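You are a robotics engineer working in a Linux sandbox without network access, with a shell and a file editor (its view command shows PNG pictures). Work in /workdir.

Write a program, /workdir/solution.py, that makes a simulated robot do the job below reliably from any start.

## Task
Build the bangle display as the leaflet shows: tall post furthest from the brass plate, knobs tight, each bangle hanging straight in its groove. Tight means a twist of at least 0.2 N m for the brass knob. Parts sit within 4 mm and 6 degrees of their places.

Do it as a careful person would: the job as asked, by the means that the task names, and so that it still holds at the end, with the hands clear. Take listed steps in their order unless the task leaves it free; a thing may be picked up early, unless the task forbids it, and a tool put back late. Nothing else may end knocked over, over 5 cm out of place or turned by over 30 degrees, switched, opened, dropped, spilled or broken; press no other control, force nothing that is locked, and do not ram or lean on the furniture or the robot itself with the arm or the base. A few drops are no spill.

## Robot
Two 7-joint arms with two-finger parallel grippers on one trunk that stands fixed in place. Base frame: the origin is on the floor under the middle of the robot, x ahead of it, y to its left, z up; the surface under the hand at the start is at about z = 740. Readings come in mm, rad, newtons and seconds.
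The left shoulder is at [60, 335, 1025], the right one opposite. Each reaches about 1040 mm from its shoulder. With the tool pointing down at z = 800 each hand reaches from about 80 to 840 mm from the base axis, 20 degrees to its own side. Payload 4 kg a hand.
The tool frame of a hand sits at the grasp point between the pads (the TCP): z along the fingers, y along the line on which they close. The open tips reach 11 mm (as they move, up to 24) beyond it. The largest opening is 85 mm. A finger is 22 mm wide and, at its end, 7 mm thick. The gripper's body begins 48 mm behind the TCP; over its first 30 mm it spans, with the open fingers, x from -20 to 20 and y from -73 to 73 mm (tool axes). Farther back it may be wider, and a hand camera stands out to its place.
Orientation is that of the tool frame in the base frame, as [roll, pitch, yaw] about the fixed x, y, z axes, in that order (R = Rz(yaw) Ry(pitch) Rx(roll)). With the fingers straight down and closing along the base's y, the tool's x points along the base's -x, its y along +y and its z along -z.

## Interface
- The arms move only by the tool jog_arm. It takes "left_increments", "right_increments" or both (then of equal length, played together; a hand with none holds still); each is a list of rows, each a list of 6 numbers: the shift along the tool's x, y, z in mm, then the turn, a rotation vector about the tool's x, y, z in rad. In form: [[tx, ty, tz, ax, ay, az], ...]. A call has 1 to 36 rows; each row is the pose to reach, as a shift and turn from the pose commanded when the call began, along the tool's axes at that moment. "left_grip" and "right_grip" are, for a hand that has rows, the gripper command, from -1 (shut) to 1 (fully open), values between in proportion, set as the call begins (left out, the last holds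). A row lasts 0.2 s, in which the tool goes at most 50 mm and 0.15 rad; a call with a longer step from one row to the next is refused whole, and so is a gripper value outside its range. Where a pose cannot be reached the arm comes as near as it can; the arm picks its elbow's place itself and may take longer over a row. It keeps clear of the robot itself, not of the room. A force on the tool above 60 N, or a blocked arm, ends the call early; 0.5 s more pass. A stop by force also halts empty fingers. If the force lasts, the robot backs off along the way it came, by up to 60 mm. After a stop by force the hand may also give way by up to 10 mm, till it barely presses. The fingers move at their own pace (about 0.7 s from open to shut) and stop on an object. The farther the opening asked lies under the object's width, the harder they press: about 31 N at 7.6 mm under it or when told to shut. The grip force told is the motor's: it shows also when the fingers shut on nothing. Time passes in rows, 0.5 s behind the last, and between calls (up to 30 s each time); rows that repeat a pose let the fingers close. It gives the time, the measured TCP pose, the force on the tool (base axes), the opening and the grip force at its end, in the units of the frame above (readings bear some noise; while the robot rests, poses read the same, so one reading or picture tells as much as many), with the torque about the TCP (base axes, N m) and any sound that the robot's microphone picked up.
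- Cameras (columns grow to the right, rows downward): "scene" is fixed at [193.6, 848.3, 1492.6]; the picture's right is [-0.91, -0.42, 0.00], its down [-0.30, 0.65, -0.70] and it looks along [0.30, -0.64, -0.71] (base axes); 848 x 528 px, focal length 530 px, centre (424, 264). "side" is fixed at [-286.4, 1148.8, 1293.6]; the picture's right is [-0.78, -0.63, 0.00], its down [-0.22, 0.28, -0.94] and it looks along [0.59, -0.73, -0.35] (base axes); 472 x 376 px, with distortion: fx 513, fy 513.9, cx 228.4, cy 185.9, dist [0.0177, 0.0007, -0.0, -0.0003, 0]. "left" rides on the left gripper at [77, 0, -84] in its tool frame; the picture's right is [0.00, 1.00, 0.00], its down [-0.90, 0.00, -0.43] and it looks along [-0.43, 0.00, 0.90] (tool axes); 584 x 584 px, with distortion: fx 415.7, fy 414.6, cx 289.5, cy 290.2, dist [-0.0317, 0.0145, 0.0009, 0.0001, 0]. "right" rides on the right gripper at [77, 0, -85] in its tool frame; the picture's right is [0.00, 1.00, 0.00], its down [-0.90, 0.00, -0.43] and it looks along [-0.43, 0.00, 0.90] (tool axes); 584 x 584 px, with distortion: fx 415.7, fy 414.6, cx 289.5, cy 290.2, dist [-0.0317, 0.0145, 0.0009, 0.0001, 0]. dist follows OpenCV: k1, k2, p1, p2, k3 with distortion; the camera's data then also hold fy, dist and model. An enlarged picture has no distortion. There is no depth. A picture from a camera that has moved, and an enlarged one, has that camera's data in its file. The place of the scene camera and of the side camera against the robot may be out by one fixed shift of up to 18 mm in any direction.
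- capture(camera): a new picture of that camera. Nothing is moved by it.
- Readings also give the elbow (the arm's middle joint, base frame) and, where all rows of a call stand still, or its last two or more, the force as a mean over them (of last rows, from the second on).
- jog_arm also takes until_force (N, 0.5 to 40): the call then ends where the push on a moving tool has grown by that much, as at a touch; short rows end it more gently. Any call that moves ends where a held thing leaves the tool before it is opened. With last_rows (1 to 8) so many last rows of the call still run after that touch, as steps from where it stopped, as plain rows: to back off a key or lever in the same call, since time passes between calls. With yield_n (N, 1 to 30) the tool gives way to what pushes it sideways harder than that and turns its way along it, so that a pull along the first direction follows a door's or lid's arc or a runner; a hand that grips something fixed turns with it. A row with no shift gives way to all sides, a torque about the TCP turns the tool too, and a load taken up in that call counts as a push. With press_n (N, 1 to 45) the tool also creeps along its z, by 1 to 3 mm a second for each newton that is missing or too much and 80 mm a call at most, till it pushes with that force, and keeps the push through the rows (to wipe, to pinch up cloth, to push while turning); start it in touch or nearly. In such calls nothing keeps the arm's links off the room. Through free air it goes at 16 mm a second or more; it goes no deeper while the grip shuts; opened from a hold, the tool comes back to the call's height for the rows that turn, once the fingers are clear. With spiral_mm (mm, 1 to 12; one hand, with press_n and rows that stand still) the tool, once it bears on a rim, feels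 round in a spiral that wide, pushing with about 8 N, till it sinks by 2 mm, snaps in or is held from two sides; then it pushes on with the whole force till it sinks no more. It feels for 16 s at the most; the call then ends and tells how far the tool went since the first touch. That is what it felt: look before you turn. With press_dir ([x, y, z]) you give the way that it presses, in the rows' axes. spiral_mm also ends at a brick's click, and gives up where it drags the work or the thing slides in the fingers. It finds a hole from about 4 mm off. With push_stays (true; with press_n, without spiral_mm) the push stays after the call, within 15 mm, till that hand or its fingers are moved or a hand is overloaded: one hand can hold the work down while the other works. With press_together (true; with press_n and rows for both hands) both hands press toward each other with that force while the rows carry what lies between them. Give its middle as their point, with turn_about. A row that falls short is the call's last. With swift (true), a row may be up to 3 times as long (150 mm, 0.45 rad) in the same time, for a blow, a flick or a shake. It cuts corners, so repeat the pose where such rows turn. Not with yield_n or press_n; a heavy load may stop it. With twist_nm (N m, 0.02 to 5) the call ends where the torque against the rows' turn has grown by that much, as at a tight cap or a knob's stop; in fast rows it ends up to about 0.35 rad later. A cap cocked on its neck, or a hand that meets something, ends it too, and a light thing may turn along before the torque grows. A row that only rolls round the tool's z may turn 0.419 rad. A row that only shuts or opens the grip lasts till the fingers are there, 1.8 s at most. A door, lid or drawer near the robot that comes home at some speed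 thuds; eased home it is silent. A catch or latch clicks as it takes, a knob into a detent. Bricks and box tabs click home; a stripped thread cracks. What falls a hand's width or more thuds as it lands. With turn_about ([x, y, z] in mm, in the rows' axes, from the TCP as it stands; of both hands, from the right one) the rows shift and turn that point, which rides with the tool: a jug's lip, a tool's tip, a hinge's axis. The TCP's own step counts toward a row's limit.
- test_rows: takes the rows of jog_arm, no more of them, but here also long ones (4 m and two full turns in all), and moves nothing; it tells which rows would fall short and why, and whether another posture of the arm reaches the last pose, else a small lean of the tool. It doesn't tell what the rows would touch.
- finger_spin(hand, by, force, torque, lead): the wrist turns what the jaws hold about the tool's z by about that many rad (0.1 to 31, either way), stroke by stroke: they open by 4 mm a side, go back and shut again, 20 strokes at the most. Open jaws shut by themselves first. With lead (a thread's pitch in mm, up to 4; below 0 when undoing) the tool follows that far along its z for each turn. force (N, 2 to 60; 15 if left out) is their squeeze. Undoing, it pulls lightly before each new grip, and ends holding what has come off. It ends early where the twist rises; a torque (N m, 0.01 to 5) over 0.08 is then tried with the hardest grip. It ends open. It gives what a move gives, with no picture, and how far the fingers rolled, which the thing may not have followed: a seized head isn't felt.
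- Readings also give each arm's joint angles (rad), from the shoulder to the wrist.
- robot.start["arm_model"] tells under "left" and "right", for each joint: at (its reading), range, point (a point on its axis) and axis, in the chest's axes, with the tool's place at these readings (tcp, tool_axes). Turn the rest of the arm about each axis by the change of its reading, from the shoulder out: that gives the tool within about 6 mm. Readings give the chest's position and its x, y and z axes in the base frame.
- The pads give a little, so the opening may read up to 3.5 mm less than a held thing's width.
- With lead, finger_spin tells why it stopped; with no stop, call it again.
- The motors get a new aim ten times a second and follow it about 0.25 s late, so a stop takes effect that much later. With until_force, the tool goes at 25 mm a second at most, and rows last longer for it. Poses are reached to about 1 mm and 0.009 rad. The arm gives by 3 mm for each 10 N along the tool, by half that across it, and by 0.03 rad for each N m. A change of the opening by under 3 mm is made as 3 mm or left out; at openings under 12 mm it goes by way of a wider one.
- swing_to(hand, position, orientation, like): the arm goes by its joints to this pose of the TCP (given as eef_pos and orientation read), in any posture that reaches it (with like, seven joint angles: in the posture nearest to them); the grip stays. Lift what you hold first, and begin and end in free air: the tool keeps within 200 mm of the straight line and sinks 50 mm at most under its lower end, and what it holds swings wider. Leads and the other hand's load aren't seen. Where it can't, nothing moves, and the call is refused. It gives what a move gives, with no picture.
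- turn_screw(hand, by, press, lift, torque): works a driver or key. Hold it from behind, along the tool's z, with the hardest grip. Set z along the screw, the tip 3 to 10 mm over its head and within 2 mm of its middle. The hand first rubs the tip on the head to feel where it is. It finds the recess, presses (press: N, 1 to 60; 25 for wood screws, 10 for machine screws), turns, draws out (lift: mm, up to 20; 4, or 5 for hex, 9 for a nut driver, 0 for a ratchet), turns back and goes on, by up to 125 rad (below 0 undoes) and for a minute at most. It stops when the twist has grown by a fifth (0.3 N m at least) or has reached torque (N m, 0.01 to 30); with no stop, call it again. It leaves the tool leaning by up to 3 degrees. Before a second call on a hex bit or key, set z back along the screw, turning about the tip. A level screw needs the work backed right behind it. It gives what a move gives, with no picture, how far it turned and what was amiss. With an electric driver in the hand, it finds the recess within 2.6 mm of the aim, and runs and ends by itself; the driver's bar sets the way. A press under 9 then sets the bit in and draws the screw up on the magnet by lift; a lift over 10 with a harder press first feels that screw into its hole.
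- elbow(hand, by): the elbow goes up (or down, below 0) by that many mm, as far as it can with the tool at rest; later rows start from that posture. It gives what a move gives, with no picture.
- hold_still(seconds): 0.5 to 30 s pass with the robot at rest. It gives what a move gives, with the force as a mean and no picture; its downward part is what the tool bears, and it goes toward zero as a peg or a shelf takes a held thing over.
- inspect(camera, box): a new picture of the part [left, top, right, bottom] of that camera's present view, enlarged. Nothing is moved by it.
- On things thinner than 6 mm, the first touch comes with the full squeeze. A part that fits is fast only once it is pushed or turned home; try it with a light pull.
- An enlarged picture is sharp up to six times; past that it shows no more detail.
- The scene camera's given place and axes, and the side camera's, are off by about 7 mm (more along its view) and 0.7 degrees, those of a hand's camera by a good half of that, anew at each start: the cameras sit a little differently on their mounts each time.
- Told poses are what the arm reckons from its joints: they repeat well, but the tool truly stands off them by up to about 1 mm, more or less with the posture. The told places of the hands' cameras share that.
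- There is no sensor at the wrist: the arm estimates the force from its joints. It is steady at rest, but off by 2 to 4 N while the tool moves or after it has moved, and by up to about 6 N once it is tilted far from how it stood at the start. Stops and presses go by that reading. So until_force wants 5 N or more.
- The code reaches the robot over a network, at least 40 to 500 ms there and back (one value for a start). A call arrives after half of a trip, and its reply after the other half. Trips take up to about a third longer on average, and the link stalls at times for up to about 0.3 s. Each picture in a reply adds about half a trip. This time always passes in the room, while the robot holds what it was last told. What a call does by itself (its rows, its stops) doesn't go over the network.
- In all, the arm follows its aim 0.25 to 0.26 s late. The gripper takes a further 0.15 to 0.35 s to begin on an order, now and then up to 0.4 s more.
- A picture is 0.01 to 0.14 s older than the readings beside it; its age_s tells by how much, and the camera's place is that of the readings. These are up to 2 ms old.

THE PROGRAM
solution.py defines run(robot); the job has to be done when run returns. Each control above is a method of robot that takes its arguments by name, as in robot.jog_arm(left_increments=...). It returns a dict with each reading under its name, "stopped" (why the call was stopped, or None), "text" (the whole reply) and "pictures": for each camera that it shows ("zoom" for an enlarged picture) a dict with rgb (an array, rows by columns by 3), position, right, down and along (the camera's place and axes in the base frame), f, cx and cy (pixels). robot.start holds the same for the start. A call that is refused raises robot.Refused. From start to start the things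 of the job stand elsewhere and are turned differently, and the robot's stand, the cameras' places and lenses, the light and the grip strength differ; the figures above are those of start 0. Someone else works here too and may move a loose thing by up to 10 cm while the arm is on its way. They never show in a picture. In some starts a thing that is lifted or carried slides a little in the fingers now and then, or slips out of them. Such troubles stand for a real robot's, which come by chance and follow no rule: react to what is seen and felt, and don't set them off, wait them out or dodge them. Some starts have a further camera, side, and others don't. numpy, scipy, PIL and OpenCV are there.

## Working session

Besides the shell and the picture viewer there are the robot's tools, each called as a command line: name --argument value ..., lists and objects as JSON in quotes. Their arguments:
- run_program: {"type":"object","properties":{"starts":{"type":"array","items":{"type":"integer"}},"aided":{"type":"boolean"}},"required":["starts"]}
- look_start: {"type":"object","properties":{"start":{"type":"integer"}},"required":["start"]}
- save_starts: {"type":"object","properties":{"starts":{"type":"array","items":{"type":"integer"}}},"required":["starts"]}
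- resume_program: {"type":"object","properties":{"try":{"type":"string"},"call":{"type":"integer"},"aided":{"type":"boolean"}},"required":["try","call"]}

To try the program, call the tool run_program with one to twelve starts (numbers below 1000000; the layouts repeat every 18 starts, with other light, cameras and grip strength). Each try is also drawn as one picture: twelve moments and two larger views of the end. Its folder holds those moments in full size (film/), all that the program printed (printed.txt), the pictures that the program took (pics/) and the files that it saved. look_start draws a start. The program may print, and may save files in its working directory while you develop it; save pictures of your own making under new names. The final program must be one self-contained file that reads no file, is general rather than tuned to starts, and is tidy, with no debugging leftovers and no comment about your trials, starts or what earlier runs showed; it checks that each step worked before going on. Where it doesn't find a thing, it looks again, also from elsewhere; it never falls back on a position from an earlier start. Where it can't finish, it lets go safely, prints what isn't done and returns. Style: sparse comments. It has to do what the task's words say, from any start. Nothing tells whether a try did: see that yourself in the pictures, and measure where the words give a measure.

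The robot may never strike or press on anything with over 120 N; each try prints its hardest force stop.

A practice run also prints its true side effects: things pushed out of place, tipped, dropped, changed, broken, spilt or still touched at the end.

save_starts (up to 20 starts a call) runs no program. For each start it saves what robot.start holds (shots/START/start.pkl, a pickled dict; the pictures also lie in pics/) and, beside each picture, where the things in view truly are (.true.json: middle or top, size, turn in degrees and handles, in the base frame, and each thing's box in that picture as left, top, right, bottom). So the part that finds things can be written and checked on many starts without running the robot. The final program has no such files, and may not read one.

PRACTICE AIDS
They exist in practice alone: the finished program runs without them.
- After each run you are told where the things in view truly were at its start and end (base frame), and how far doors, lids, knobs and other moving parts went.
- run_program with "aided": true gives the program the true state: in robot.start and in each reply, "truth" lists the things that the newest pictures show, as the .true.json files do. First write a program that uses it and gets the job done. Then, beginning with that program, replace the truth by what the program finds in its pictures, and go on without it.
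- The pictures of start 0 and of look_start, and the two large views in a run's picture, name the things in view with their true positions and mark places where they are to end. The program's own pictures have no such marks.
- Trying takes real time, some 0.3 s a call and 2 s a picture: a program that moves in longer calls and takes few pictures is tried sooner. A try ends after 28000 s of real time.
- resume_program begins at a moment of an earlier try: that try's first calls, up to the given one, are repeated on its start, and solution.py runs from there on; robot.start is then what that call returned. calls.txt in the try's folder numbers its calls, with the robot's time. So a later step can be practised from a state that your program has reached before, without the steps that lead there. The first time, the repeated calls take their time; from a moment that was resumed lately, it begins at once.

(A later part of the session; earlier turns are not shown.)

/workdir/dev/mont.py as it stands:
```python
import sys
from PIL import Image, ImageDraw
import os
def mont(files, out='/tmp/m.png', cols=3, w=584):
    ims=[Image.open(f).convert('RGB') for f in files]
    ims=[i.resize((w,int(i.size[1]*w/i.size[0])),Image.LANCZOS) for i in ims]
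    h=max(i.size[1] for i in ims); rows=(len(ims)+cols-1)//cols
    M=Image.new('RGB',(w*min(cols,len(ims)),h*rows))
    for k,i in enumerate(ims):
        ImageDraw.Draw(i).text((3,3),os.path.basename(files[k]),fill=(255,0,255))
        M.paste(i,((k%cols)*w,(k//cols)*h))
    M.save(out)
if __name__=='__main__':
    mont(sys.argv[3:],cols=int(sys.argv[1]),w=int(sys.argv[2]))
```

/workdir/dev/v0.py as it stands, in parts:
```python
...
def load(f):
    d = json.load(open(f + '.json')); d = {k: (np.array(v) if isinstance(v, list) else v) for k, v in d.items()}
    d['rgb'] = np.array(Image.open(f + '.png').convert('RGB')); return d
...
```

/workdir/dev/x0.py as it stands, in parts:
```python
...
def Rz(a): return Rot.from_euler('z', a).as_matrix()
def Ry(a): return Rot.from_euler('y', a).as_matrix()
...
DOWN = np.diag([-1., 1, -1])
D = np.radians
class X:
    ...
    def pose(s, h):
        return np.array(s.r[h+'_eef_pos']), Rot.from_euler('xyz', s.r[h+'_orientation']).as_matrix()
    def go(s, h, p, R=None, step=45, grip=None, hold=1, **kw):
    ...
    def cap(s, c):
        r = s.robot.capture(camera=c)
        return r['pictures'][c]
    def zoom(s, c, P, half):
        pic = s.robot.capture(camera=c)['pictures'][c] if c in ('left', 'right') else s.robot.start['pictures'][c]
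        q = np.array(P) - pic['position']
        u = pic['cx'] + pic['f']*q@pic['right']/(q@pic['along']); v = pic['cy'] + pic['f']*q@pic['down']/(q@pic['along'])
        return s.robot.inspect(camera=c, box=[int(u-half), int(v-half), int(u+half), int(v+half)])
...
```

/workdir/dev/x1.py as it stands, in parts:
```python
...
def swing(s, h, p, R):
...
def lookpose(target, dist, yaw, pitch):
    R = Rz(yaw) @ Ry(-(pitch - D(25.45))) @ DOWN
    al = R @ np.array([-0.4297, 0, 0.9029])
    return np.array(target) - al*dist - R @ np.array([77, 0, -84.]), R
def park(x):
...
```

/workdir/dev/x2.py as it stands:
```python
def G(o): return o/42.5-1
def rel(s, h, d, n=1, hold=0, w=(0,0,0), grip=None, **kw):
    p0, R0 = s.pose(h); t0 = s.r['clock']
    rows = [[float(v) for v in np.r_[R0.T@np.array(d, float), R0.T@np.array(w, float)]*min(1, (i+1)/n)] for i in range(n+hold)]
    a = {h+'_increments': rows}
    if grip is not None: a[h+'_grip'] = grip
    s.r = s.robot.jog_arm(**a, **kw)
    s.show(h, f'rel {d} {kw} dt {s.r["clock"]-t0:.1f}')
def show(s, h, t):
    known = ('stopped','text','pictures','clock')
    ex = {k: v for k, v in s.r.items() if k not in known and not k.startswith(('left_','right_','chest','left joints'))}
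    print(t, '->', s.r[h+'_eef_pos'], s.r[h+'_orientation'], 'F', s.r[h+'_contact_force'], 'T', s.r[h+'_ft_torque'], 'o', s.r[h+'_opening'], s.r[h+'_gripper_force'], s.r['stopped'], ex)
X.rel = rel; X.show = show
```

```bash
cd /workdir/runs/005_start0; grep -v '^go' printed.txt | sed -n '21,48p' | cut -c1-420;  ls pics/*.png | sed 's/pics.//' | tr '\n' ' '; cd pics; python3 /workdir/dev/mont.py 4 438 $(ls *.png | sed -n '5,$p' | sed -n '2p;4p;5p;7p;9p;10p;11p;12p;13p;16p;17p;19p;21p;22p;23p;24p')
```

```text
swing left [ 400  250 1100] err [-0.2 -0.1  0.1] [-0.    -0.005 -0.002] None [ 0.33  0.08  0.11  1.6  -0.01  1.46  1.34] 0.0 [0.286, 0.087, 0.061, 1.595, -0.002, 1.461, 1.326] dt 4.5
rel [0, 0, 0] {} dt 3.0 -> [350.7, 402.6, 886.4] [3.141, -0.002, -1.553] F [1.6, -1.2, -0.3] T [0.08, 0.12, -0.2] o 14.1 30.4 None {}
rel [0, 0, 60] {} dt 2.6 -> [350.9, 402.6, 946.6] [3.14, -0.002, -1.555] F [0.7, -1.9, -1.5] T [0.24, 0.04, -0.05] o 14.1 30.5 None {}
rel [0, 0, -11] {} dt 3.1 -> [418.0, 169.5, 909.6] [-3.138, 0.0, -1.183] F [1.4, -1.8, -0.6] T [0.18, 0.27, -0.09] o 14.1 30.4 None {}
rel [0, 0, -35] {'until_force': 6} dt 2.4 -> [418.3, 169.4, 907.2] [-3.138, 0.0, -1.183] F [2.0, -0.8, -0.1] T [0.04, 0.35, -0.15] o 14.1 30.7 stopped in row 4 (left hand): the force on the tool changed by as much as was asked; the commanded pose now lies on the row's line, as far along as the tool got {'stopped in row 4 (left hand)': "the force on the tool changed by as much as was asked; the commanded pose now lies
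rel [0, 0, 0] {'press_n': 12, 'spiral_mm': 4} dt 18.3 -> [419.0, 169.5, 905.8] [-3.14, 0.0, -1.18] F [-0.6, -2.1, 7.0] T [0.07, 0.21, -0.05] o 14.1 30.8 None {'the left tool went since the first touch': [0.3, 0.4, -1.3]}
rel [0, 0, 0] {'press_n': 15} dt 3.5 -> [419.7, 169.4, 905.8] [-3.138, 0.0, -1.183] F [-0.6, -0.9, 14.1] T [0.28, 0.31, -0.07] o 14.1 30.5 None {}
rel [0, 0, 0] {} dt 2.6 -> [419.7, 169.4, 905.9] [-3.14, 0.001, -1.183] F [0.8, -1.3, -0.2] T [0.21, 0.1, -0.08] o 30.1 0.1 None {}
rel [0, 0, 70] {} dt 1.8 -> [418.3, 170.7, 968.7] [-3.138, 0.0, -1.183] F [0.8, -0.9, -0.7] T [0.01, -0.09, -0.11] o 30.1 0.0 None {}
rel [0, 0, 0] {} dt 3.0 -> [500.5, 404.2, 976.7] [3.14, 0.004, -1.553] F [0.2, -1.9, 0.6] T [0.3, -0.15, -0.17] o 14.1 31.0 None {}
rel [0, 0, 60] {} dt 2.6 -> [500.7, 404.3, 1036.7] [3.136, 0.003, -1.553] F [-0.1, -0.6, -1.1] T [-0.01, 0.02, -0.02] o 14.1 30.7 None {}
rel [0, 0, -11] {} dt 3.2 -> [493.3, 199.9, 999.5] [-3.138, 0.0, -1.184] F [1.2, -1.0, -0.1] T [-0.1, 0.18, -0.12] o 14.1 30.4 None {}
rel [0, 0, -35] {'until_force': 6} dt 4.2 -> [493.9, 199.7, 975.8] [-3.136, 0.0, -1.184] F [1.3, -0.8, -0.1] T [0.14, 0.12, -0.16] o 14.1 30.8 stopped in row 13 (left hand): the force on the tool changed by as much as was asked; the commanded pose now lies on the row's line, as far along as the tool got {'stopped in row 13 (left hand)': "the force on the tool changed by as much as was asked; the commanded pose now li
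rel [0, 0, 0] {'press_n': 15} dt 3.4 -> [494.9, 198.8, 975.3] [-3.135, 0.0, -1.183] F [-0.5, -0.4, 16.0] T [0.21, 0.31, -0.09] o 14.1 30.9 None {}
rel [0, 0, 0] {} dt 2.6 -> [494.9, 199.0, 975.5] [-3.138, 0.0, -1.183] F [0.7, -1.8, 0.3] T [0.27, 0.17, -0.09] o 30.1 0.0 None {}
rel [0, 0, 70] {} dt 1.8 -> [494.0, 200.0, 1036.7] [-3.137, 0.0, -1.183] F [1.6, -0.4, -1.2] T [-0.05, 0.19, -0.07] o 30.1 0.1 None {}
swing left [ 400  400 1100] err [-0.3 -0.5 -0.1] [ 0.    -0.    -0.001] None [-0.11  0.08  0.1   1.6  -0.01  1.46  0.2 ] 0.0 [-0.082, 0.079, 0.136, 1.604, -0.01, 1.459, 0.201] dt 3.2
rel [0, 0, 0] {} dt 3.0 -> [426.2, 478.2, 776.4] [-3.14, 0.0, 0.019] F [2.1, -1.5, 0.1] T [0.12, 0.21, -0.06] o 40.0 30.9 None {}
rel [0, 0, 60] {} dt 2.6 -> [425.9, 477.8, 836.6] [-3.14, -0.002, 0.019] F [1.0, -1.3, -1.2] T [0.03, -0.01, -0.15] o 40.0 30.9 None {}
rel [0, 0, -70] {'until_force': 6} dt 4.8 -> [417.4, 169.7, 911.7] [3.138, 0.004, -1.18] F [1.8, -0.7, 0.2] T [0.17, 0.04, 0.02] o 40.0 30.7 stopped in row 16 (left hand): the force on the tool changed by as much as was asked; the commanded pose now lies on the row's line, as far along as the tool got {'stopped in row 16 (left hand)': "the force on the tool changed by as much as was asked; the commanded pose now lies
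rel [0, 0, 0] {'press_n': 12, 'spiral_mm': 4} dt 17.9 -> [418.9, 169.9, 911.0] [3.141, 0.0, -1.195] F [2.9, -1.6, 7.4] T [-0.03, 0.34, -0.13] o 40.0 30.9 None {'the left tool went since the first touch': [0.3, 0.4, -0.3]}
rel [0, 0, 0] {'press_n': 15} dt 2.5 -> [419.6, 170.1, 911.0] [3.142, 0.003, -1.187] F [0.8, -1.6, 13.8] T [0.01, 0.41, -0.03] o 40.0 30.9 None {}
rel [0, 0, 0] {} dt 3.1 -> [419.5, 170.1, 911.2] [3.142, 0.003, -1.187] F [1.8, -0.4, -0.1] T [-0.07, 0.23, -0.04] o 50.6 0.1 None {}
rel [0, 0, 70] {} dt 1.7 -> [418.2, 171.6, 973.6] [-3.14, 0.002, -1.187] F [1.9, -0.6, -0.9] T [0.12, 0.33, -0.07] o 50.6 0.0 None {}
swing left [ 400  400 1100] err [-0.4  0.3  0.3] [-0.001 -0.002 -0.004] None [-0.14  0.08  0.07  1.6  -0.01  1.46  0.2 ] 0.0 [-0.124, 0.08, 0.093, 1.6, -0.007, 1.463, 0.195] dt 2.6
rel [0, 0, 0] {} dt 3.1 -> [425.4, 553.1, 777.3] [-3.14, -0.002, 0.017] F [1.3, -1.2, -0.8] T [0.18, -0.05, -0.19] o 40.0 30.4 None {}
rel [0, 0, 60] {} dt 2.6 -> [425.4, 553.1, 837.0] [-3.14, -0.002, 0.017] F [1.4, -2.2, -2.0] T [0.36, 0.1, -0.25] o 40.0 30.8 None {}
rel [0, 0, -70] {'until_force': 6} dt 6.5 -> [494.5, 200.2, 980.2] [-3.14, -0.002, -1.183] F [1.4, -0.5, -0.4] T [0.13, 0.15, -0.05] o 40.0 30.9 stopped in row 24 (left hand): the force on the tool changed by as much as was asked; the commanded pose now lies on the row's line, as far along as the tool got {'stopped in row 24 (left hand)': "the force on the tool changed by as much as was asked; the commanded pose now 
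000_left.png 000_right.png 000_scene.png 000_side.png 006_left.png 009_left.png 011_left.png 014_left.png 017_left.png 018_left.png 019_zoom.png 020_zoom.png 023_left.png 024_zoom.png 026_left.png 027_zoom.png 030_left.png 031_zoom.png 036_left.png 041_left.png 043_left.png 046_left.png 048_left.png 052_left.png 053_left.png 054_zoom.png 055_zoom.png 057_left.png 058_zoom.png 061_left.png 062_zoom.png 067_left.png 072_left.png 074_left.png 077_left.png 080_left.png 083_left.png 086_left.png 087_zoom.png 090_left.png 097_left.png 101_left.png 104_left.png 106_left.png 108_left.png 112_left.png 114_left.png 115_zoom.png 118_left.png 122_left.png 125_left.png 
```

View /tmp/m.png

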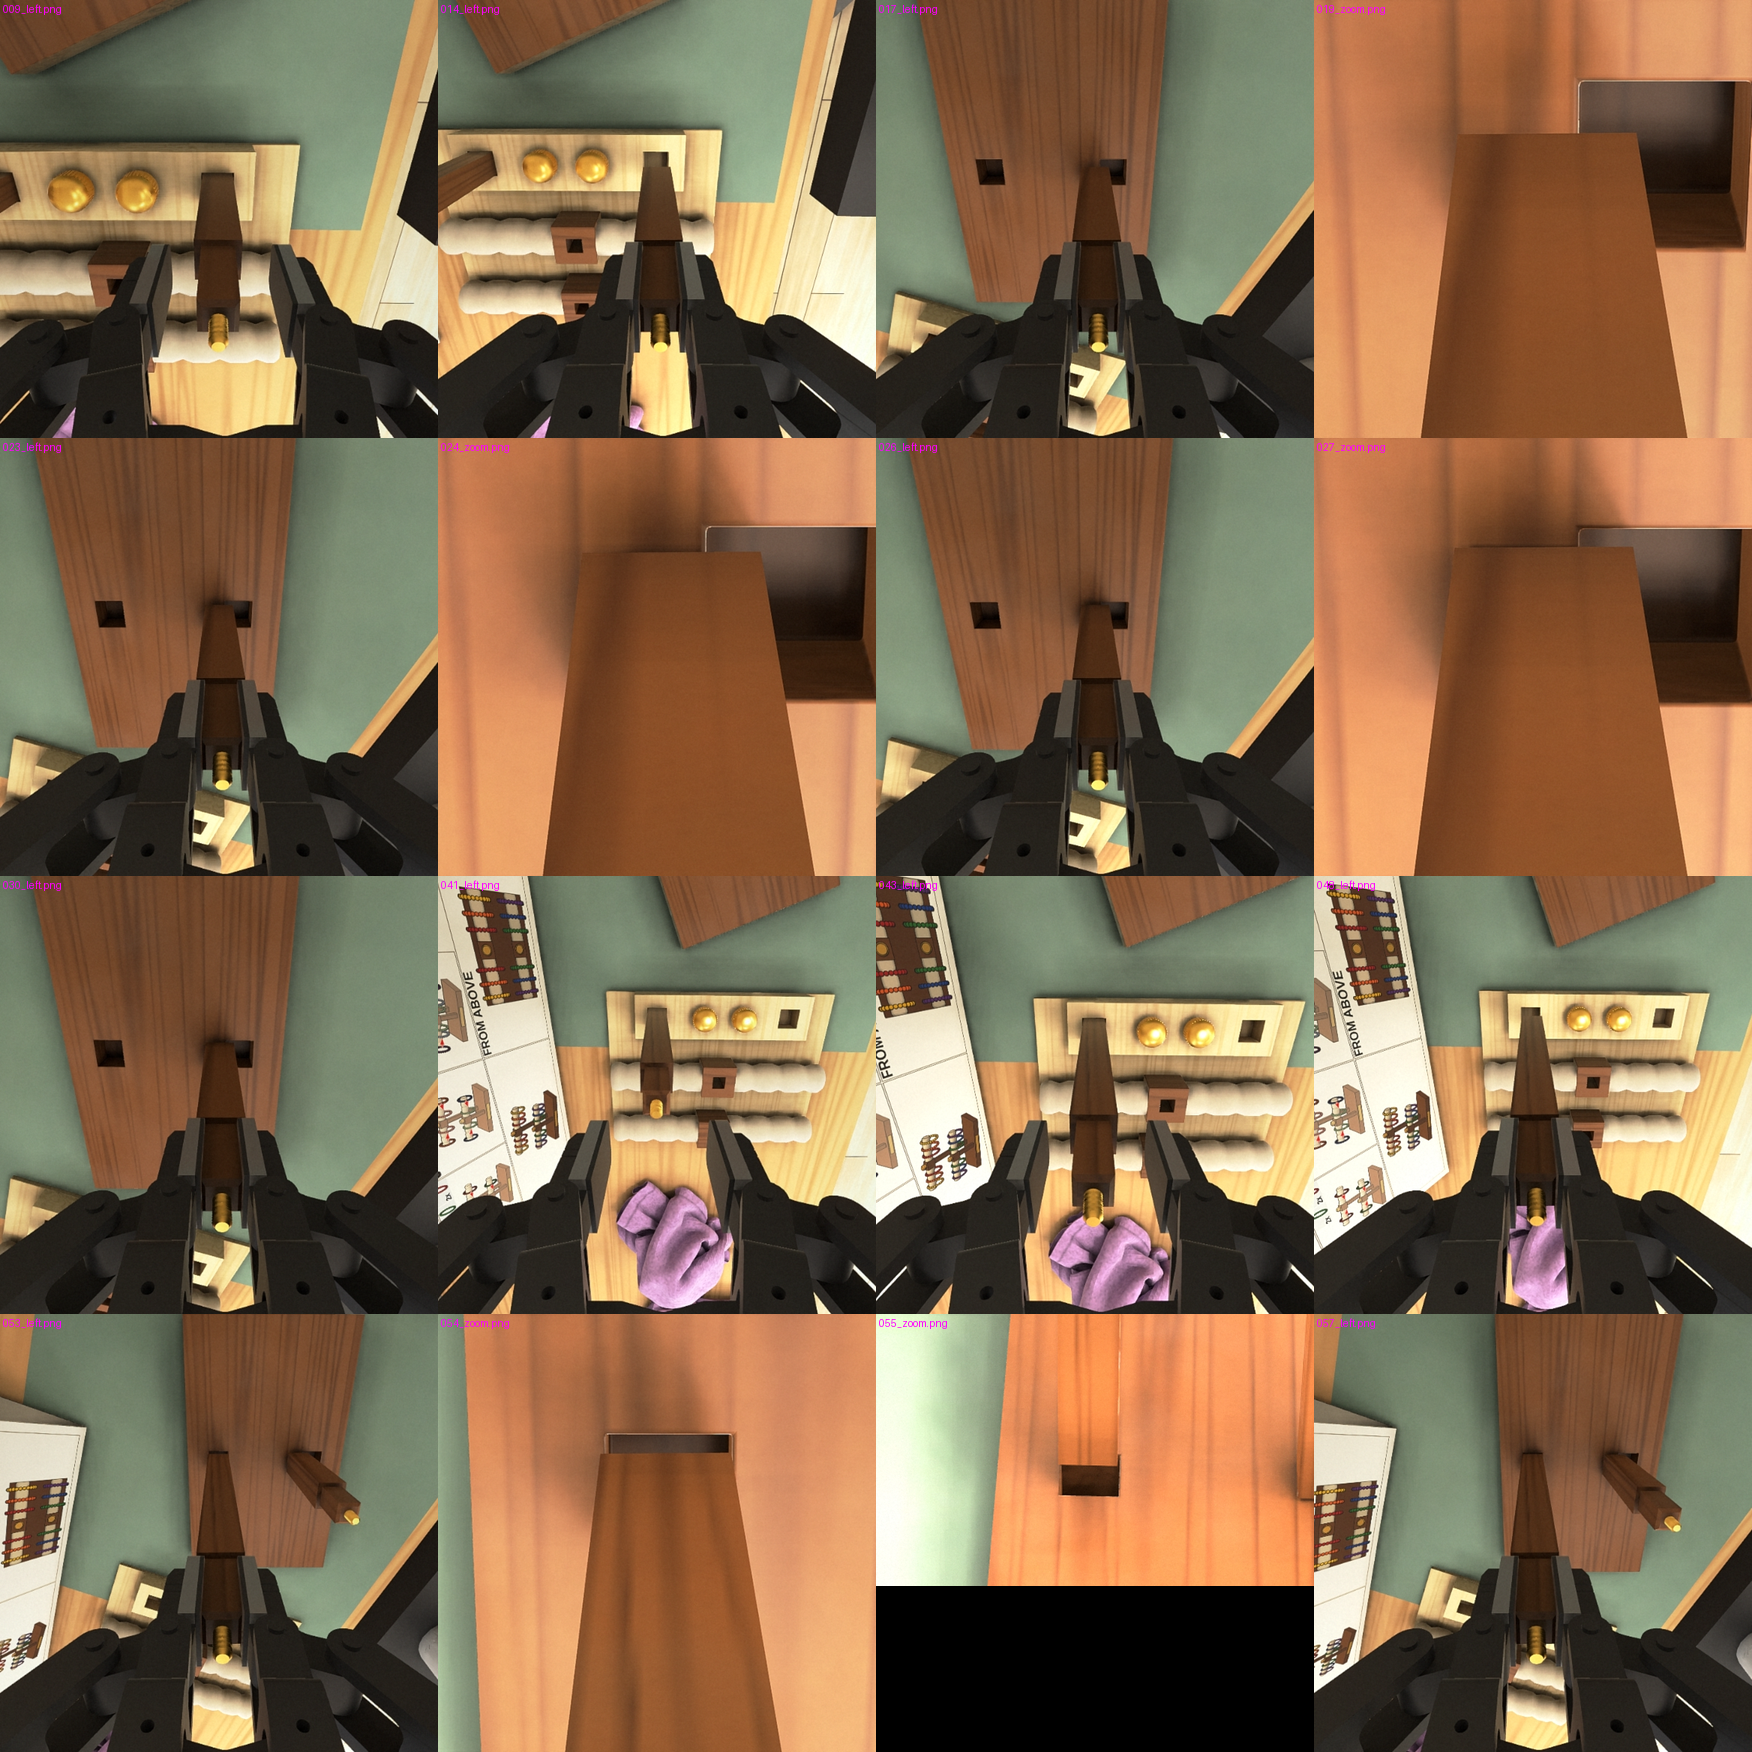

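```bash
cd /workdir/dev; cat x0.py x1.py x2.py > ../solution.py; cat >> ../solution.py <<'EOF'
def run(robot):
    x = X(robot); L = 'left'
    park(x)
    pl = np.array([449.44, 181.41]); a = D(-67.9); ey = np.array([-np.sin(a), np.cos(a)]); ex = np.array([np.cos(a), np.sin(a)])
    Rt = Rz(D(91))@DOWN; Rp = Rz(a+np.pi)@DOWN
    x.swing(L, [400, 250, 1100], Rt)
    for xy, zs, off in (((350.5,402.6), 860, -48), ((500.5,404.3), 950, 48)):
        x.go(L, [*xy, 1100], Rt, grip=G(40))
        x.go(L, [*xy, zs+26], Rt, step=25)
        x.rel(L, [0,0,0], hold=0, grip=-1)
        x.rel(L, [0,0,60], n=6, hold=1)
        h = pl + off*ey
        x.go(L, [xy[0], 300, zs+90], Rt)
        x.go(L, [*h, zs+26+25], Rp)
        x.zoom(L, [*h, 772], 45)
        x.rel(L, [0,0,-35], n=14, until_force=6)
        if x.pose(L)[0][2] > zs+26+12:
            x.rel(L, [0,0,0], hold=3, press_n=12, spiral_mm=4)
        x.rel(L, [0,0,0], hold=0, grip=G(30))
        x.go(L, [*h, 1100], Rp)
    for xy, zs, off in (((425.4,477.9), 860, -48), ((424.15,552.9), 950, 48)):
        Rb = Rz(D(181))@DOWN
        x.swing(L, [400, 400, 1100], Rb)
        x.go(L, [*xy, 900], Rb, grip=G(58))
        x.go(L, [*xy, 776], Rb, step=20)
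        x.rel(L, [0,0,0], hold=0, grip=-1)
        x.go(L, [*xy, 1100], Rb)
        h = pl + off*ey
        x.go(L, [*h, 1100], Rp)
        x.go(L, [*h, zs+30+55], Rp)
        x.rel(L, [0,0,-70], n=25, until_force=6)
        x.rel(L, [0,0,0], hold=0, grip=G(50))
        x.go(L, [*h, 1100], Rp)
    for xy, zs, off in (((403.7,402.6), 859, -48), ((447.7,402.9), 949, 48)):
        Rk = Rz(D(181))@DOWN
        x.swing(L, [400, 400, 1100], Rk)
        x.go(L, [*xy, 850], Rk, grip=G(42)); x.cap(L)
        x.go(L, [*xy, 796], Rk, step=20)
        x.rel(L, [0,0,0], hold=0, grip=-1); x.cap(L)
        x.go(L, [*xy, 1100], Rk); x.cap(L)
        h = pl + off*ey
        Rq = Rz(D(250))@DOWN
        x.go(L, [*h, 1100], Rq)
        x.go(L, [*h, zs+46+26+12], Rq); x.cap(L); x.zoom('scene', [*h, zs+50], 25)
        x.rel(L, [0,0,-25], n=15, until_force=5); x.cap(L); x.zoom('scene', [*h, zs+50], 25)
        if off < 0:
            x.rel(L, [0,0,0], w=[0,0,-3.5], n=12, hold=1, press_n=6)
            x.rel(L, [0,0,0], hold=0, grip=G(34))
            x.rel(L, [0,0,0], w=[0,0,2.2], n=6, hold=1)
        for i in range(4):
            t0 = x.r['clock']
            x.r = robot.finger_spin(hand=L, by=31 if i or off<0 else 1.5, lead=1, torque=0.35); x.show(L, f'spin {x.r["clock"]-t0:.1f}'); print(x.r['left_joint angles'])
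            x.zoom('scene', [*h, zs+50], 25)
            if 'twist' in x.r['text'] and 'no stop' not in x.r['text'] and x.pose(L)[0][2] < zs+36+26+1.5: break
        x.rel(L, [0,0,0], hold=0, grip=G(45))
        x.go(L, [*h, 1100])
    x.cap(L)
EOF
```

```text
(no output)
```

run_program --starts '[0]'

```text
start 0: the program ran to its end; ended at 532 s after 97 calls; force stops 0; side effects: none; picture: runs/006_start0/film.png
truly, at the start (base frame, mm): display plinth middle [450.0, 183.0, 755.0], turned -68.0 degrees; short post middle [351.0, 404.0, 828.0], turned -89.0 degrees; velvet bar middle [425.0, 554.0, 764.0], turned 1.0 degrees; green chunky bangle middle [368.0, -141.0, 786.0], turned -92.0 degrees; green chunky bangle middle [471.0, -177.0, 786.0], turned -92.0 degrees; blue chunky bangle middle [475.0, -81.0, 786.0], turned -92.0 degrees; blue chunky bangle middle [372.0, -47.0, 786.0], turned -92.0 degrees; purple chunky bangle middle [366.0, -205.0, 786.0], turned -92.0 degrees; purple chunky bangle middle [473.0, -114.0, 786.0], turned -92.0 degrees; tall post middle [501.0, 405.0, 873.0], turned -89.0 degrees; velvet bar middle [426.0, 479.0, 764.0], turned 1.0 degrees; red chunky bangle middle [371.0, -79.0, 786.0], turned -92.0 degrees; red chunky bangle middle [470.0, -209.0, 786.0], turned -92.0 degrees; orange chunky bangle middle [472.0, -146.0, 786.0], turned -92.0 degrees; orange chunky bangle middle [367.0, -173.0, 786.0], turned -92.0 degrees; yellow chunky bangle middle [476.0, -49.0, 786.0], turned -92.0 degrees
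truly, at the end (base frame, mm): display plinth middle [450.0, 183.0, 755.0], turned -68.0 degrees; short post middle [406.0, 165.0, 827.0], turned -68.0 degrees; velvet bar middle [495.0, 201.0, 967.0], turned -70.0 degrees; green chunky bangle middle [368.0, -141.0, 786.0], turned -92.0 degrees; green chunky bangle middle [471.0, -177.0, 786.0], turned -92.0 degrees; blue chunky bangle middle [475.0, -81.0, 786.0], turned -92.0 degrees; blue chunky bangle middle [372.0, -47.0, 786.0], turned -92.0 degrees; purple chunky bangle middle [366.0, -205.0, 786.0], turned -92.0 degrees; purple chunky bangle middle [473.0, -114.0, 786.0], turned -92.0 degrees; tall post middle [494.0, 201.0, 872.0], turned -70.0 degrees; velvet bar middle [405.0, 165.0, 877.0], turned -69.0 degrees; red chunky bangle middle [371.0, -79.0, 786.0], turned -92.0 degrees; red chunky bangle middle [470.0, -209.0, 786.0], turned -92.0 degrees; orange chunky bangle middle [472.0, -146.0, 786.0], turned -92.0 degrees; orange chunky bangle middle [367.0, -173.0, 786.0], turned -92.0 degrees; yellow chunky bangle middle [476.0, -49.0, 786.0], turned -92.0 degrees
9 850. ] err [ 0.  -1.3 -0.1] [-0.002 -0.     0.   ] None [-0.086, 0.471, 0.14, 1.972, -0.101, 0.703, 0.269] [1.3, -1.0, -0.5] 42.2
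go left [447.7 402.9 796. ] err [ 0.5 -0.5  0. ] [-0.002  0.002  0.   ] None [-0.108, 0.586, 0.113, 2.019, -0.127, 0.541, 0.295] [0.6, -0.5, -0.3] 42.2
rel [0, 0, 0] {} dt 1.8 -> [448.2, 402.4, 796.3] [3.14, -0.004, 0.017] F [1.0, -1.2, -0.2] T [0.07, -0.02, -0.04] o 25.9 30.8 None {}
go left [ 447.7  402.9 1100. ] err [ 0.3  0.5 -0.5] [ 0.004 -0.004  0.   ] None [-0.061, 0.195, 0.159, 1.468, -0.026, 1.484, 0.202] [1.1, -0.6, -0.5] 25.9
go left [ 493.9  199.5 1100. ] err [0.2 0.3 1.1] [-0.002 -0.005  0.005] None [0.408, 0.335, 0.185, 1.276, -0.066, 1.536, -1.447] [1.9, -0.2, -0.4] 25.9
go left [ 493.9  199.5 1033. ] err [-0.1  0.3  0.1] [-0.002  0.    -0.003] None [0.414, 0.358, 0.182, 1.463, -0.065, 1.326, -1.454] [1.1, -1.9, -1.8] 25.9
rel [0, 0, -25] {'until_force': 5} dt 4.1 -> [494.8, 199.5, 1017.1] [3.142, 0.0, 1.225] F [1.5, -1.2, 0.7] T [0.11, 0.36, -0.13] o 25.9 31.0 stopped in row 12 (left hand): the force on the tool changed by as much as was asked; the commanded pose now lies on the row's line, as far along as the tool got {'stopped in row 12 (left hand)': "the force on the tool changed by as much as was asked; the commanded pose now lies on the row's line, as far along as the tool got"}
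spin 8.2 -> [494.3, 199.5, 1017.0] [-3.138, 0.002, -0.278] F [2.0, -0.5, 0.3] T [0.08, 0.27, -0.13] o 39.0 0.0 None {'fingers rolled': 1.501, 'strokes': 2}
[0.209, 0.377, -0.119, 1.487, 0.049, 1.283, -0.058]
spin 66.7 -> [494.8, 200.9, 1015.9] [-3.131, 0.005, 2.347] F [1.3, -1.0, 0.0] T [-0.01, 0.23, -0.04] o 39.0 0.0 None {'fingers rolled': 16.232, 'strokes': 6}
[-0.421, 0.7, -1.299, 1.468, 0.663, 1.471, 3.063]
spin 61.1 -> [496.8, 202.9, 1015.2] [-3.121, -0.003, 2.351] F [0.9, -0.3, -0.3] T [0.07, 0.01, -0.04] o 39.0 0.0 None {'fingers rolled': 12.566, 'strokes': 5}
[-0.417, 0.712, -1.297, 1.45, 0.663, 1.489, 3.068]
spin 54.0 -> [496.9, 203.4, 1015.4] [3.13, -0.019, -2.0] F [0.9, -0.5, 0.2] T [0.06, 0.1, -0.01] o 39.7 0.1 the twist at the wrist rose to the torque asked for {'fingers rolled': 8.098, 'strokes': 5}
[-0.178, 0.476, -0.702, 1.456, 0.29, 1.332, 1.461]
rel [0, 0, 0] {} dt 1.8 -> [496.9, 203.4, 1015.4] [3.13, -0.019, -2.0] F [0.9, -0.6, 0.3] T [0.08, 0.1, -0.01] o 44.8 0.1 None {}
go left [ 493.9  199.5 1100. ] err [-0.  -0.6  1. ] [0. 0. 0.] None [-0.152, 0.431, -0.712, 1.237, 0.257, 1.58, 1.487] [1.5, -0.5, -0.8] 44.8
```

```bash
cd /workdir/runs/006_start0; grep -v '^go' printed.txt | sed -n '21,$p' | sed "s/{'stopped in row.*//; s/the force on the tool changed.*/TOUCH/" | cut -c1-300 | head -42; cd pics; python3 /workdir/dev/mont.py 4 438 $(ls *zoom.png | sed -n '1,16p')
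```

```text
swing left [ 400  250 1100] err [-0.1  0.4 -0.2] [-0.004 -0.002 -0.002] None [ 0.33  0.08  0.11  1.6  -0.01  1.46  1.34] 0.0 [0.22, 0.091, -0.009, 1.59, 0.002, 1.464, 1.323] dt 4.5
rel [0, 0, 0] {} dt 1.6 -> [351.5, 402.5, 885.6] [-3.14, 0.002, -1.553] F [0.2, -1.7, -0.7] T [0.08, -0.01, 0.07] o 14.1 30.9 None {}
rel [0, 0, 60] {} dt 2.1 -> [351.2, 402.3, 946.2] [-3.14, 0.002, -1.555] F [0.3, -1.2, -1.2] T [-0.02, 0.07, -0.02] o 14.1 31.0 None {}
rel [0, 0, -35] {'until_force': 6} dt 2.4 -> [404.7, 163.6, 906.4] [3.138, -0.005, -1.187] F [-0.3, -0.9, -0.9] T [0.12, -0.19, -0.03] o 14.1 30.7 stopped in row 4 (left hand): TOUCH
rel [0, 0, 0] {'press_n': 12, 'spiral_mm': 4} dt 18.8 -> [405.7, 164.6, 882.9] [3.14, -0.017, -1.203] F [1.9, -3.6, 4.3] T [0.03, -0.14, 0.06] o 14.1 30.6 None {'the left tool went since the first touch': [-0.1, 0.9, -1.7]}
rel [0, 0, 0] {} dt 1.8 -> [405.5, 164.6, 882.9] [3.14, -0.017, -1.203] F [0.7, -0.7, -2.0] T [0.23, 0.08, -0.02] o 30.1 0.1 None {}
rel [0, 0, 0] {} dt 1.6 -> [500.1, 404.3, 976.3] [-3.14, 0.0, -1.552] F [1.1, -1.9, -0.1] T [0.18, 0.05, -0.12] o 14.1 30.5 None {}
rel [0, 0, 60] {} dt 2.2 -> [499.8, 404.6, 1035.7] [-3.142, 0.0, -1.552] F [0.4, -2.1, -0.6] T [0.32, -0.1, -0.17] o 14.1 31.3 None {}
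rel [0, 0, -35] {'until_force': 6} dt 4.3 -> [494.4, 199.3, 975.1] [-3.138, 0.004, -1.185] F [1.7, -0.8, 0.4] T [0.08, 0.29, 0.09] o 14.1 30.6 stopped in row 13 (left hand): TOUCH
rel [0, 0, 0] {} dt 1.3 -> [493.6, 199.1, 975.3] [-3.138, 0.004, -1.185] F [1.5, -1.4, 0.1] T [0.23, 0.21, 0.19] o 30.1 0.0 None {}
swing left [ 400  400 1100] err [-0.6  0.2  0.3] [ 0.002  0.002 -0.006] None [-0.11  0.08  0.1   1.6  -0.01  1.46  0.2 ] 0.0 [-0.021, 0.077, 0.204, 1.606, -0.014, 1.459, 0.204] dt 3.2
rel [0, 0, 0] {} dt 2.0 -> [425.4, 477.8, 776.2] [3.138, -0.005, 0.014] F [0.9, -0.9, -0.4] T [0.14, 0.21, -0.06] o 40.0 30.2 None {}
rel [0, 0, -70] {'until_force': 6} dt 5.3 -> [405.3, 163.3, 889.4] [-3.142, -0.004, -1.187] F [-0.4, -1.0, 0.4] T [0.15, 0.01, -0.09] o 40.0 30.9 stopped in row 22 (left hand): TOUCH
rel [0, 0, 0] {} dt 1.4 -> [405.3, 163.3, 889.4] [-3.142, -0.004, -1.187] F [-0.2, -1.2, -0.1] T [0.13, -0.04, -0.09] o 50.6 0.0 None {}
swing left [ 400  400 1100] err [-0.8  0.5 -0.3] [-0.004  0.    -0.004] None [-0.15  0.08  0.07  1.6  -0.01  1.46  0.2 ] 0.0 [-0.15, 0.08, 0.066, 1.602, -0.009, 1.461, 0.197] dt 2.4
rel [0, 0, 0] {} dt 2.1 -> [424.5, 552.2, 776.3] [-3.138, 0.002, 0.021] F [-0.3, -0.9, 0.0] T [0.05, -0.05, -0.11] o 40.0 30.8 None {}
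rel [0, 0, -70] {'until_force': 6} dt 5.3 -> [493.6, 199.9, 979.5] [-3.138, 0.003, -1.184] F [0.8, 0.3, -1.2] T [-0.13, 0.13, 0.01] o 40.0 30.4 stopped in row 23 (left hand): TOUCH
rel [0, 0, 0] {} dt 1.4 -> [493.4, 199.8, 979.5] [-3.138, 0.003, -1.184] F [0.7, 0.1, -1.6] T [-0.16, 0.16, 0.0] o 50.6 0.0 None {}
swing left [ 400  400 1100] err [-0.1  0.4 -0.1] [-0.001 -0.002 -0.001] None [-0.13  0.08  0.09  1.6  -0.01  1.46  0.2 ] 0.0 [-0.159, 0.082, 0.054, 1.599, -0.003, 1.463, 0.197] dt 2.8
rel [0, 0, 0] {} dt 1.9 -> [403.9, 402.0, 796.0] [-3.14, -0.002, 0.018] F [2.2, -1.8, -1.0] T [0.3, 0.25, -0.13] o 25.9 30.9 None {}
rel [0, 0, -25] {'until_force': 5} dt 4.3 -> [405.7, 164.4, 926.6] [-3.14, -0.007, 1.223] F [2.6, -1.1, 0.4] T [0.03, 0.43, -0.12] o 25.9 31.2 stopped in row 13 (left hand): TOUCH
rel [0, 0, 0] {'press_n': 6} dt 7.0 -> [405.9, 164.7, 926.1] [-3.137, -0.003, -2.279] F [2.4, -1.5, 5.0] T [0.21, 0.31, 0.03] o 25.9 30.5 None {}
rel [0, 0, 0] {} dt 1.8 -> [405.5, 164.8, 926.2] [-3.135, -0.004, -2.279] F [2.0, -1.5, -1.1] T [0.17, 0.25, 0.0] o 33.9 0.0 None {}
rel [0, 0, 0] {} dt 2.8 -> [406.2, 165.3, 922.6] [-3.135, 0.002, -0.077] F [0.6, -1.3, -0.6] T [0.1, 0.21, -0.08] o 33.9 0.2 None {}
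spin 63.5 -> [404.3, 165.8, 920.3] [-3.133, 0.017, -3.046] F [0.7, 0.1, -0.6] T [-0.08, 0.21, -0.11] o 38.7 0.0 None {'fingers rolled': 15.533, 'strokes': 6}
[0.005, 0.374, -0.576, 1.915, 0.26, 0.906, 2.339]
spin 61.8 -> [404.1, 165.4, 921.2] [-3.141, 0.017, 1.838] F [1.4, -1.1, -0.3] T [0.14, 0.23, -0.15] o 37.8 0.1 None {'fingers rolled': 13.963, 'strokes': 5}
[-0.426, 0.885, -1.538, 1.892, 0.918, 1.326, 3.067]
spin 40.6 -> [405.6, 166.7, 921.5] [-3.122, 0.009, -2.747] F [1.3, -0.7, -0.5] T [0.03, 0.2, -0.04] o 37.8 0.0 the twist at the wrist rose to the torque asked for {'fingers rolled': 5.411, 'strokes': 4}
[-0.311, 0.539, -1.07, 1.901, 0.557, 1.014, 1.747]
rel [0, 0, 0] {} dt 1.8 -> [405.6, 166.7, 921.5] [-3.122, 0.009, -2.747] F [1.4, -0.8, -0.5] T [0.04, 0.2, -0.04] o 45.4 0.0 None {}
swing left [ 400  400 1100] err [-0.2  0.3  0. ] [ 0.004 -0.    -0.002] None [-0.05  0.08  0.17  1.6  -0.01  1.46  0.21] 0.0 [-0.094, 0.079, 0.122, 1.602, -0.007, 1.459, 0.197] dt 5.9
rel [0, 0, 0] {} dt 1.8 -> [448.2, 402.4, 796.3] [3.14, -0.004, 0.017] F [1.0, -1.2, -0.2] T [0.07, -0.02, -0.04] o 25.9 30.8 None {}
rel [0, 0, -25] {'until_force': 5} dt 4.1 -> [494.8, 199.5, 1017.1] [3.142, 0.0, 1.225] F [1.5, -1.2, 0.7] T [0.11, 0.36, -0.13] o 25.9 31.0 stopped in row 12 (left hand): TOUCH
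spin 8.2 -> [494.3, 199.5, 1017.0] [-3.138, 0.002, -0.278] F [2.0, -0.5, 0.3] T [0.08, 0.27, -0.13] o 39.0 0.0 None {'fingers rolled': 1.501, 'strokes': 2}
[0.209, 0.377, -0.119, 1.487, 0.049, 1.283, -0.058]
spin 66.7 -> [494.8, 200.9, 1015.9] [-3.131, 0.005, 2.347] F [1.3, -1.0, 0.0] T [-0.01, 0.23, -0.04] o 39.0 0.0 None {'fingers rolled': 16.232, 'strokes': 6}
[-0.421, 0.7, -1.299, 1.468, 0.663, 1.471, 3.063]
spin 61.1 -> [496.8, 202.9, 1015.2] [-3.121, -0.003, 2.351] F [0.9, -0.3, -0.3] T [0.07, 0.01, -0.04] o 39.0 0.0 None {'fingers rolled': 12.566, 'strokes': 5}
[-0.417, 0.712, -1.297, 1.45, 0.663, 1.489, 3.068]
spin 54.0 -> [496.9, 203.4, 1015.4] [3.13, -0.019, -2.0] F [0.9, -0.5, 0.2] T [0.06, 0.1, -0.01] o 39.7 0.1 the twist at the wrist rose to the torque asked for {'fingers rolled': 8.098, 'strokes': 5}
[-0.178, 0.476, -0.702, 1.456, 0.29, 1.332, 1.461]
```

View /tmp/m.png

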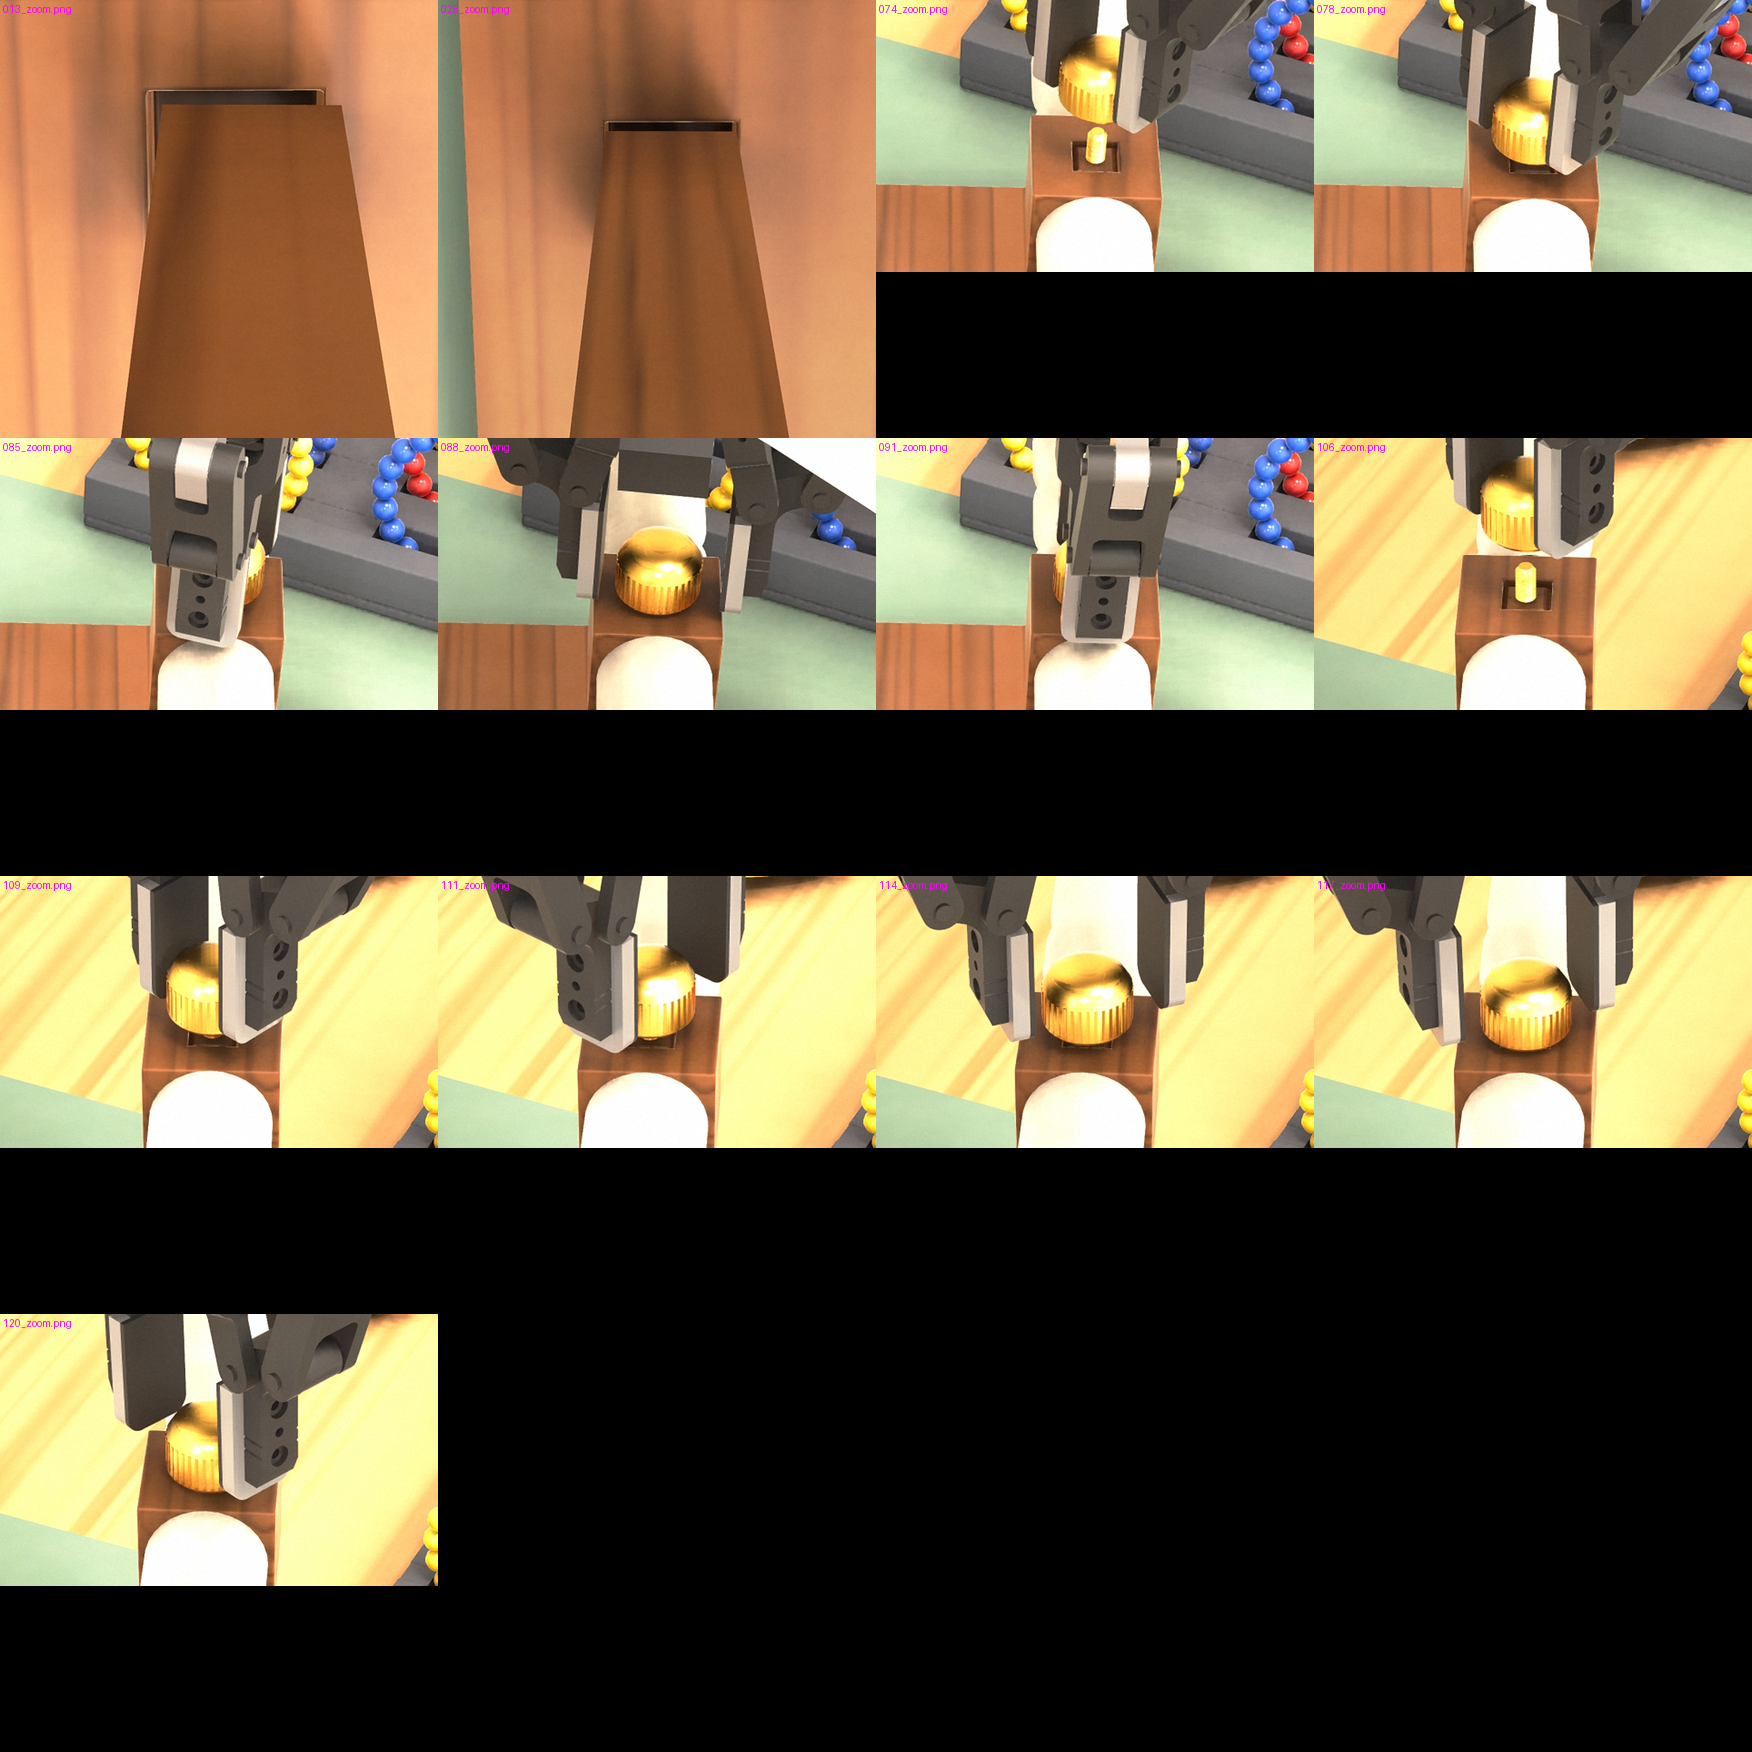

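```bash
cd /workdir/dev
cat x0.py x1.py x2.py > ../solution.py; cat >> ../solution.py <<'EOF'
def run(robot):
    import pickle
    x = X(robot); L = 'left'
    print([k for k in robot.start])
    if 'arm_model' not in robot.start:
        robot.start['arm_model'] = pickle.load(open('/workdir/shots/0/start.pkl','rb'))['arm_model']
    pl = np.array([449.44, 181.41]); a = D(-67.9); ey = np.array([-np.sin(a), np.cos(a)]); ex = np.array([np.cos(a), np.sin(a)])
    def ori(yaw, t): return Rz(yaw+np.pi)@Ry(D(t))@DOWN
    x.swing(L, [420,-100,1100], ori(D(-2), 25)); x.cap(L)
    for b, t1, t2, off, zb, g in (((367.4,-142.6), 20, 10, -48, 877, 45), ((470.4,-178.6), 30, 0, -48, 877, -45), ((370.4,-80.6), 20, 30, 48, 967, 45), ((469.4,-210.6), 30, 20, 48, 967, -45)):
        R = ori(D(-2), t1); c = np.array([*b, 786.]); p = c - R[:,2]*53.5
        x.go(L, [p[0], p[1], 1080], R, grip=G(20))
        x.go(L, p - 40*R[:,2], R); x.cap(L)
        x.go(L, p, R, step=20)
        x.rel(L, [0,0,0], grip=-1); x.cap(L)
        x.rel(L, [0,0,80], n=4, hold=1); x.cap(L)
        R = ori(a+np.pi/2, t2); ax = np.r_[pl+off*ey, zb]; e = np.r_[ex, 0]
        x.go(L, [p[0], p[1], 1120])
        q = ax + e*np.sign(g)*158 - R[:,2]*53.5
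        x.go(L, [q[0], q[1], 1120], R)
        x.go(L, q, R); x.cap(L)
        q = ax + e*g - R[:,2]*53.5
        x.go(L, q, R, step=25)
        x.go(L, q - [0,0,10], R, step=5); x.cap(L)
        x.rel(L, [0,0,0], grip=G(19)); x.cap(L)
        x.rel(L, -40*R[:,2], n=2, hold=1); x.cap(L)
        p = x.pose(L)[0]; x.go(L, [p[0], p[1], 1120])
    x.swing(L, *lookpose([*pl, 930], 330, a+np.pi*1.5, D(5))); x.cap(L)
    x.zoom('scene', [*pl, 900], 90)
    # tightness of the tall knob
    h = pl + 48*ey; Rq = Rz(D(200))@DOWN
    x.go(L, [*h, 1100], Rq, grip=G(40)); x.go(L, [*h, 1012], Rq, step=25)
    x.rel(L, [0,0,0], grip=-1)
    for i in range(12):
        x.rel(L, [0,0,0], w=[0,0,0.015], n=1, hold=2)
    for i in range(14):
        x.rel(L, [0,0,0], w=[0,0,-0.02], n=1, hold=2)
    x.rel(L, [0,0,0], grip=G(35))
    x.rel(L, [0,0,0], w=[0,0,2.4], n=6); x.rel(L, [0,0,0], w=[0,0,-4.8], n=12); x.rel(L, [0,0,0], w=[0,0,4.8], n=12, twist_nm=0.2)
    x.go(L, [*h, 1100])
EOF
```

```text
(no output)
```

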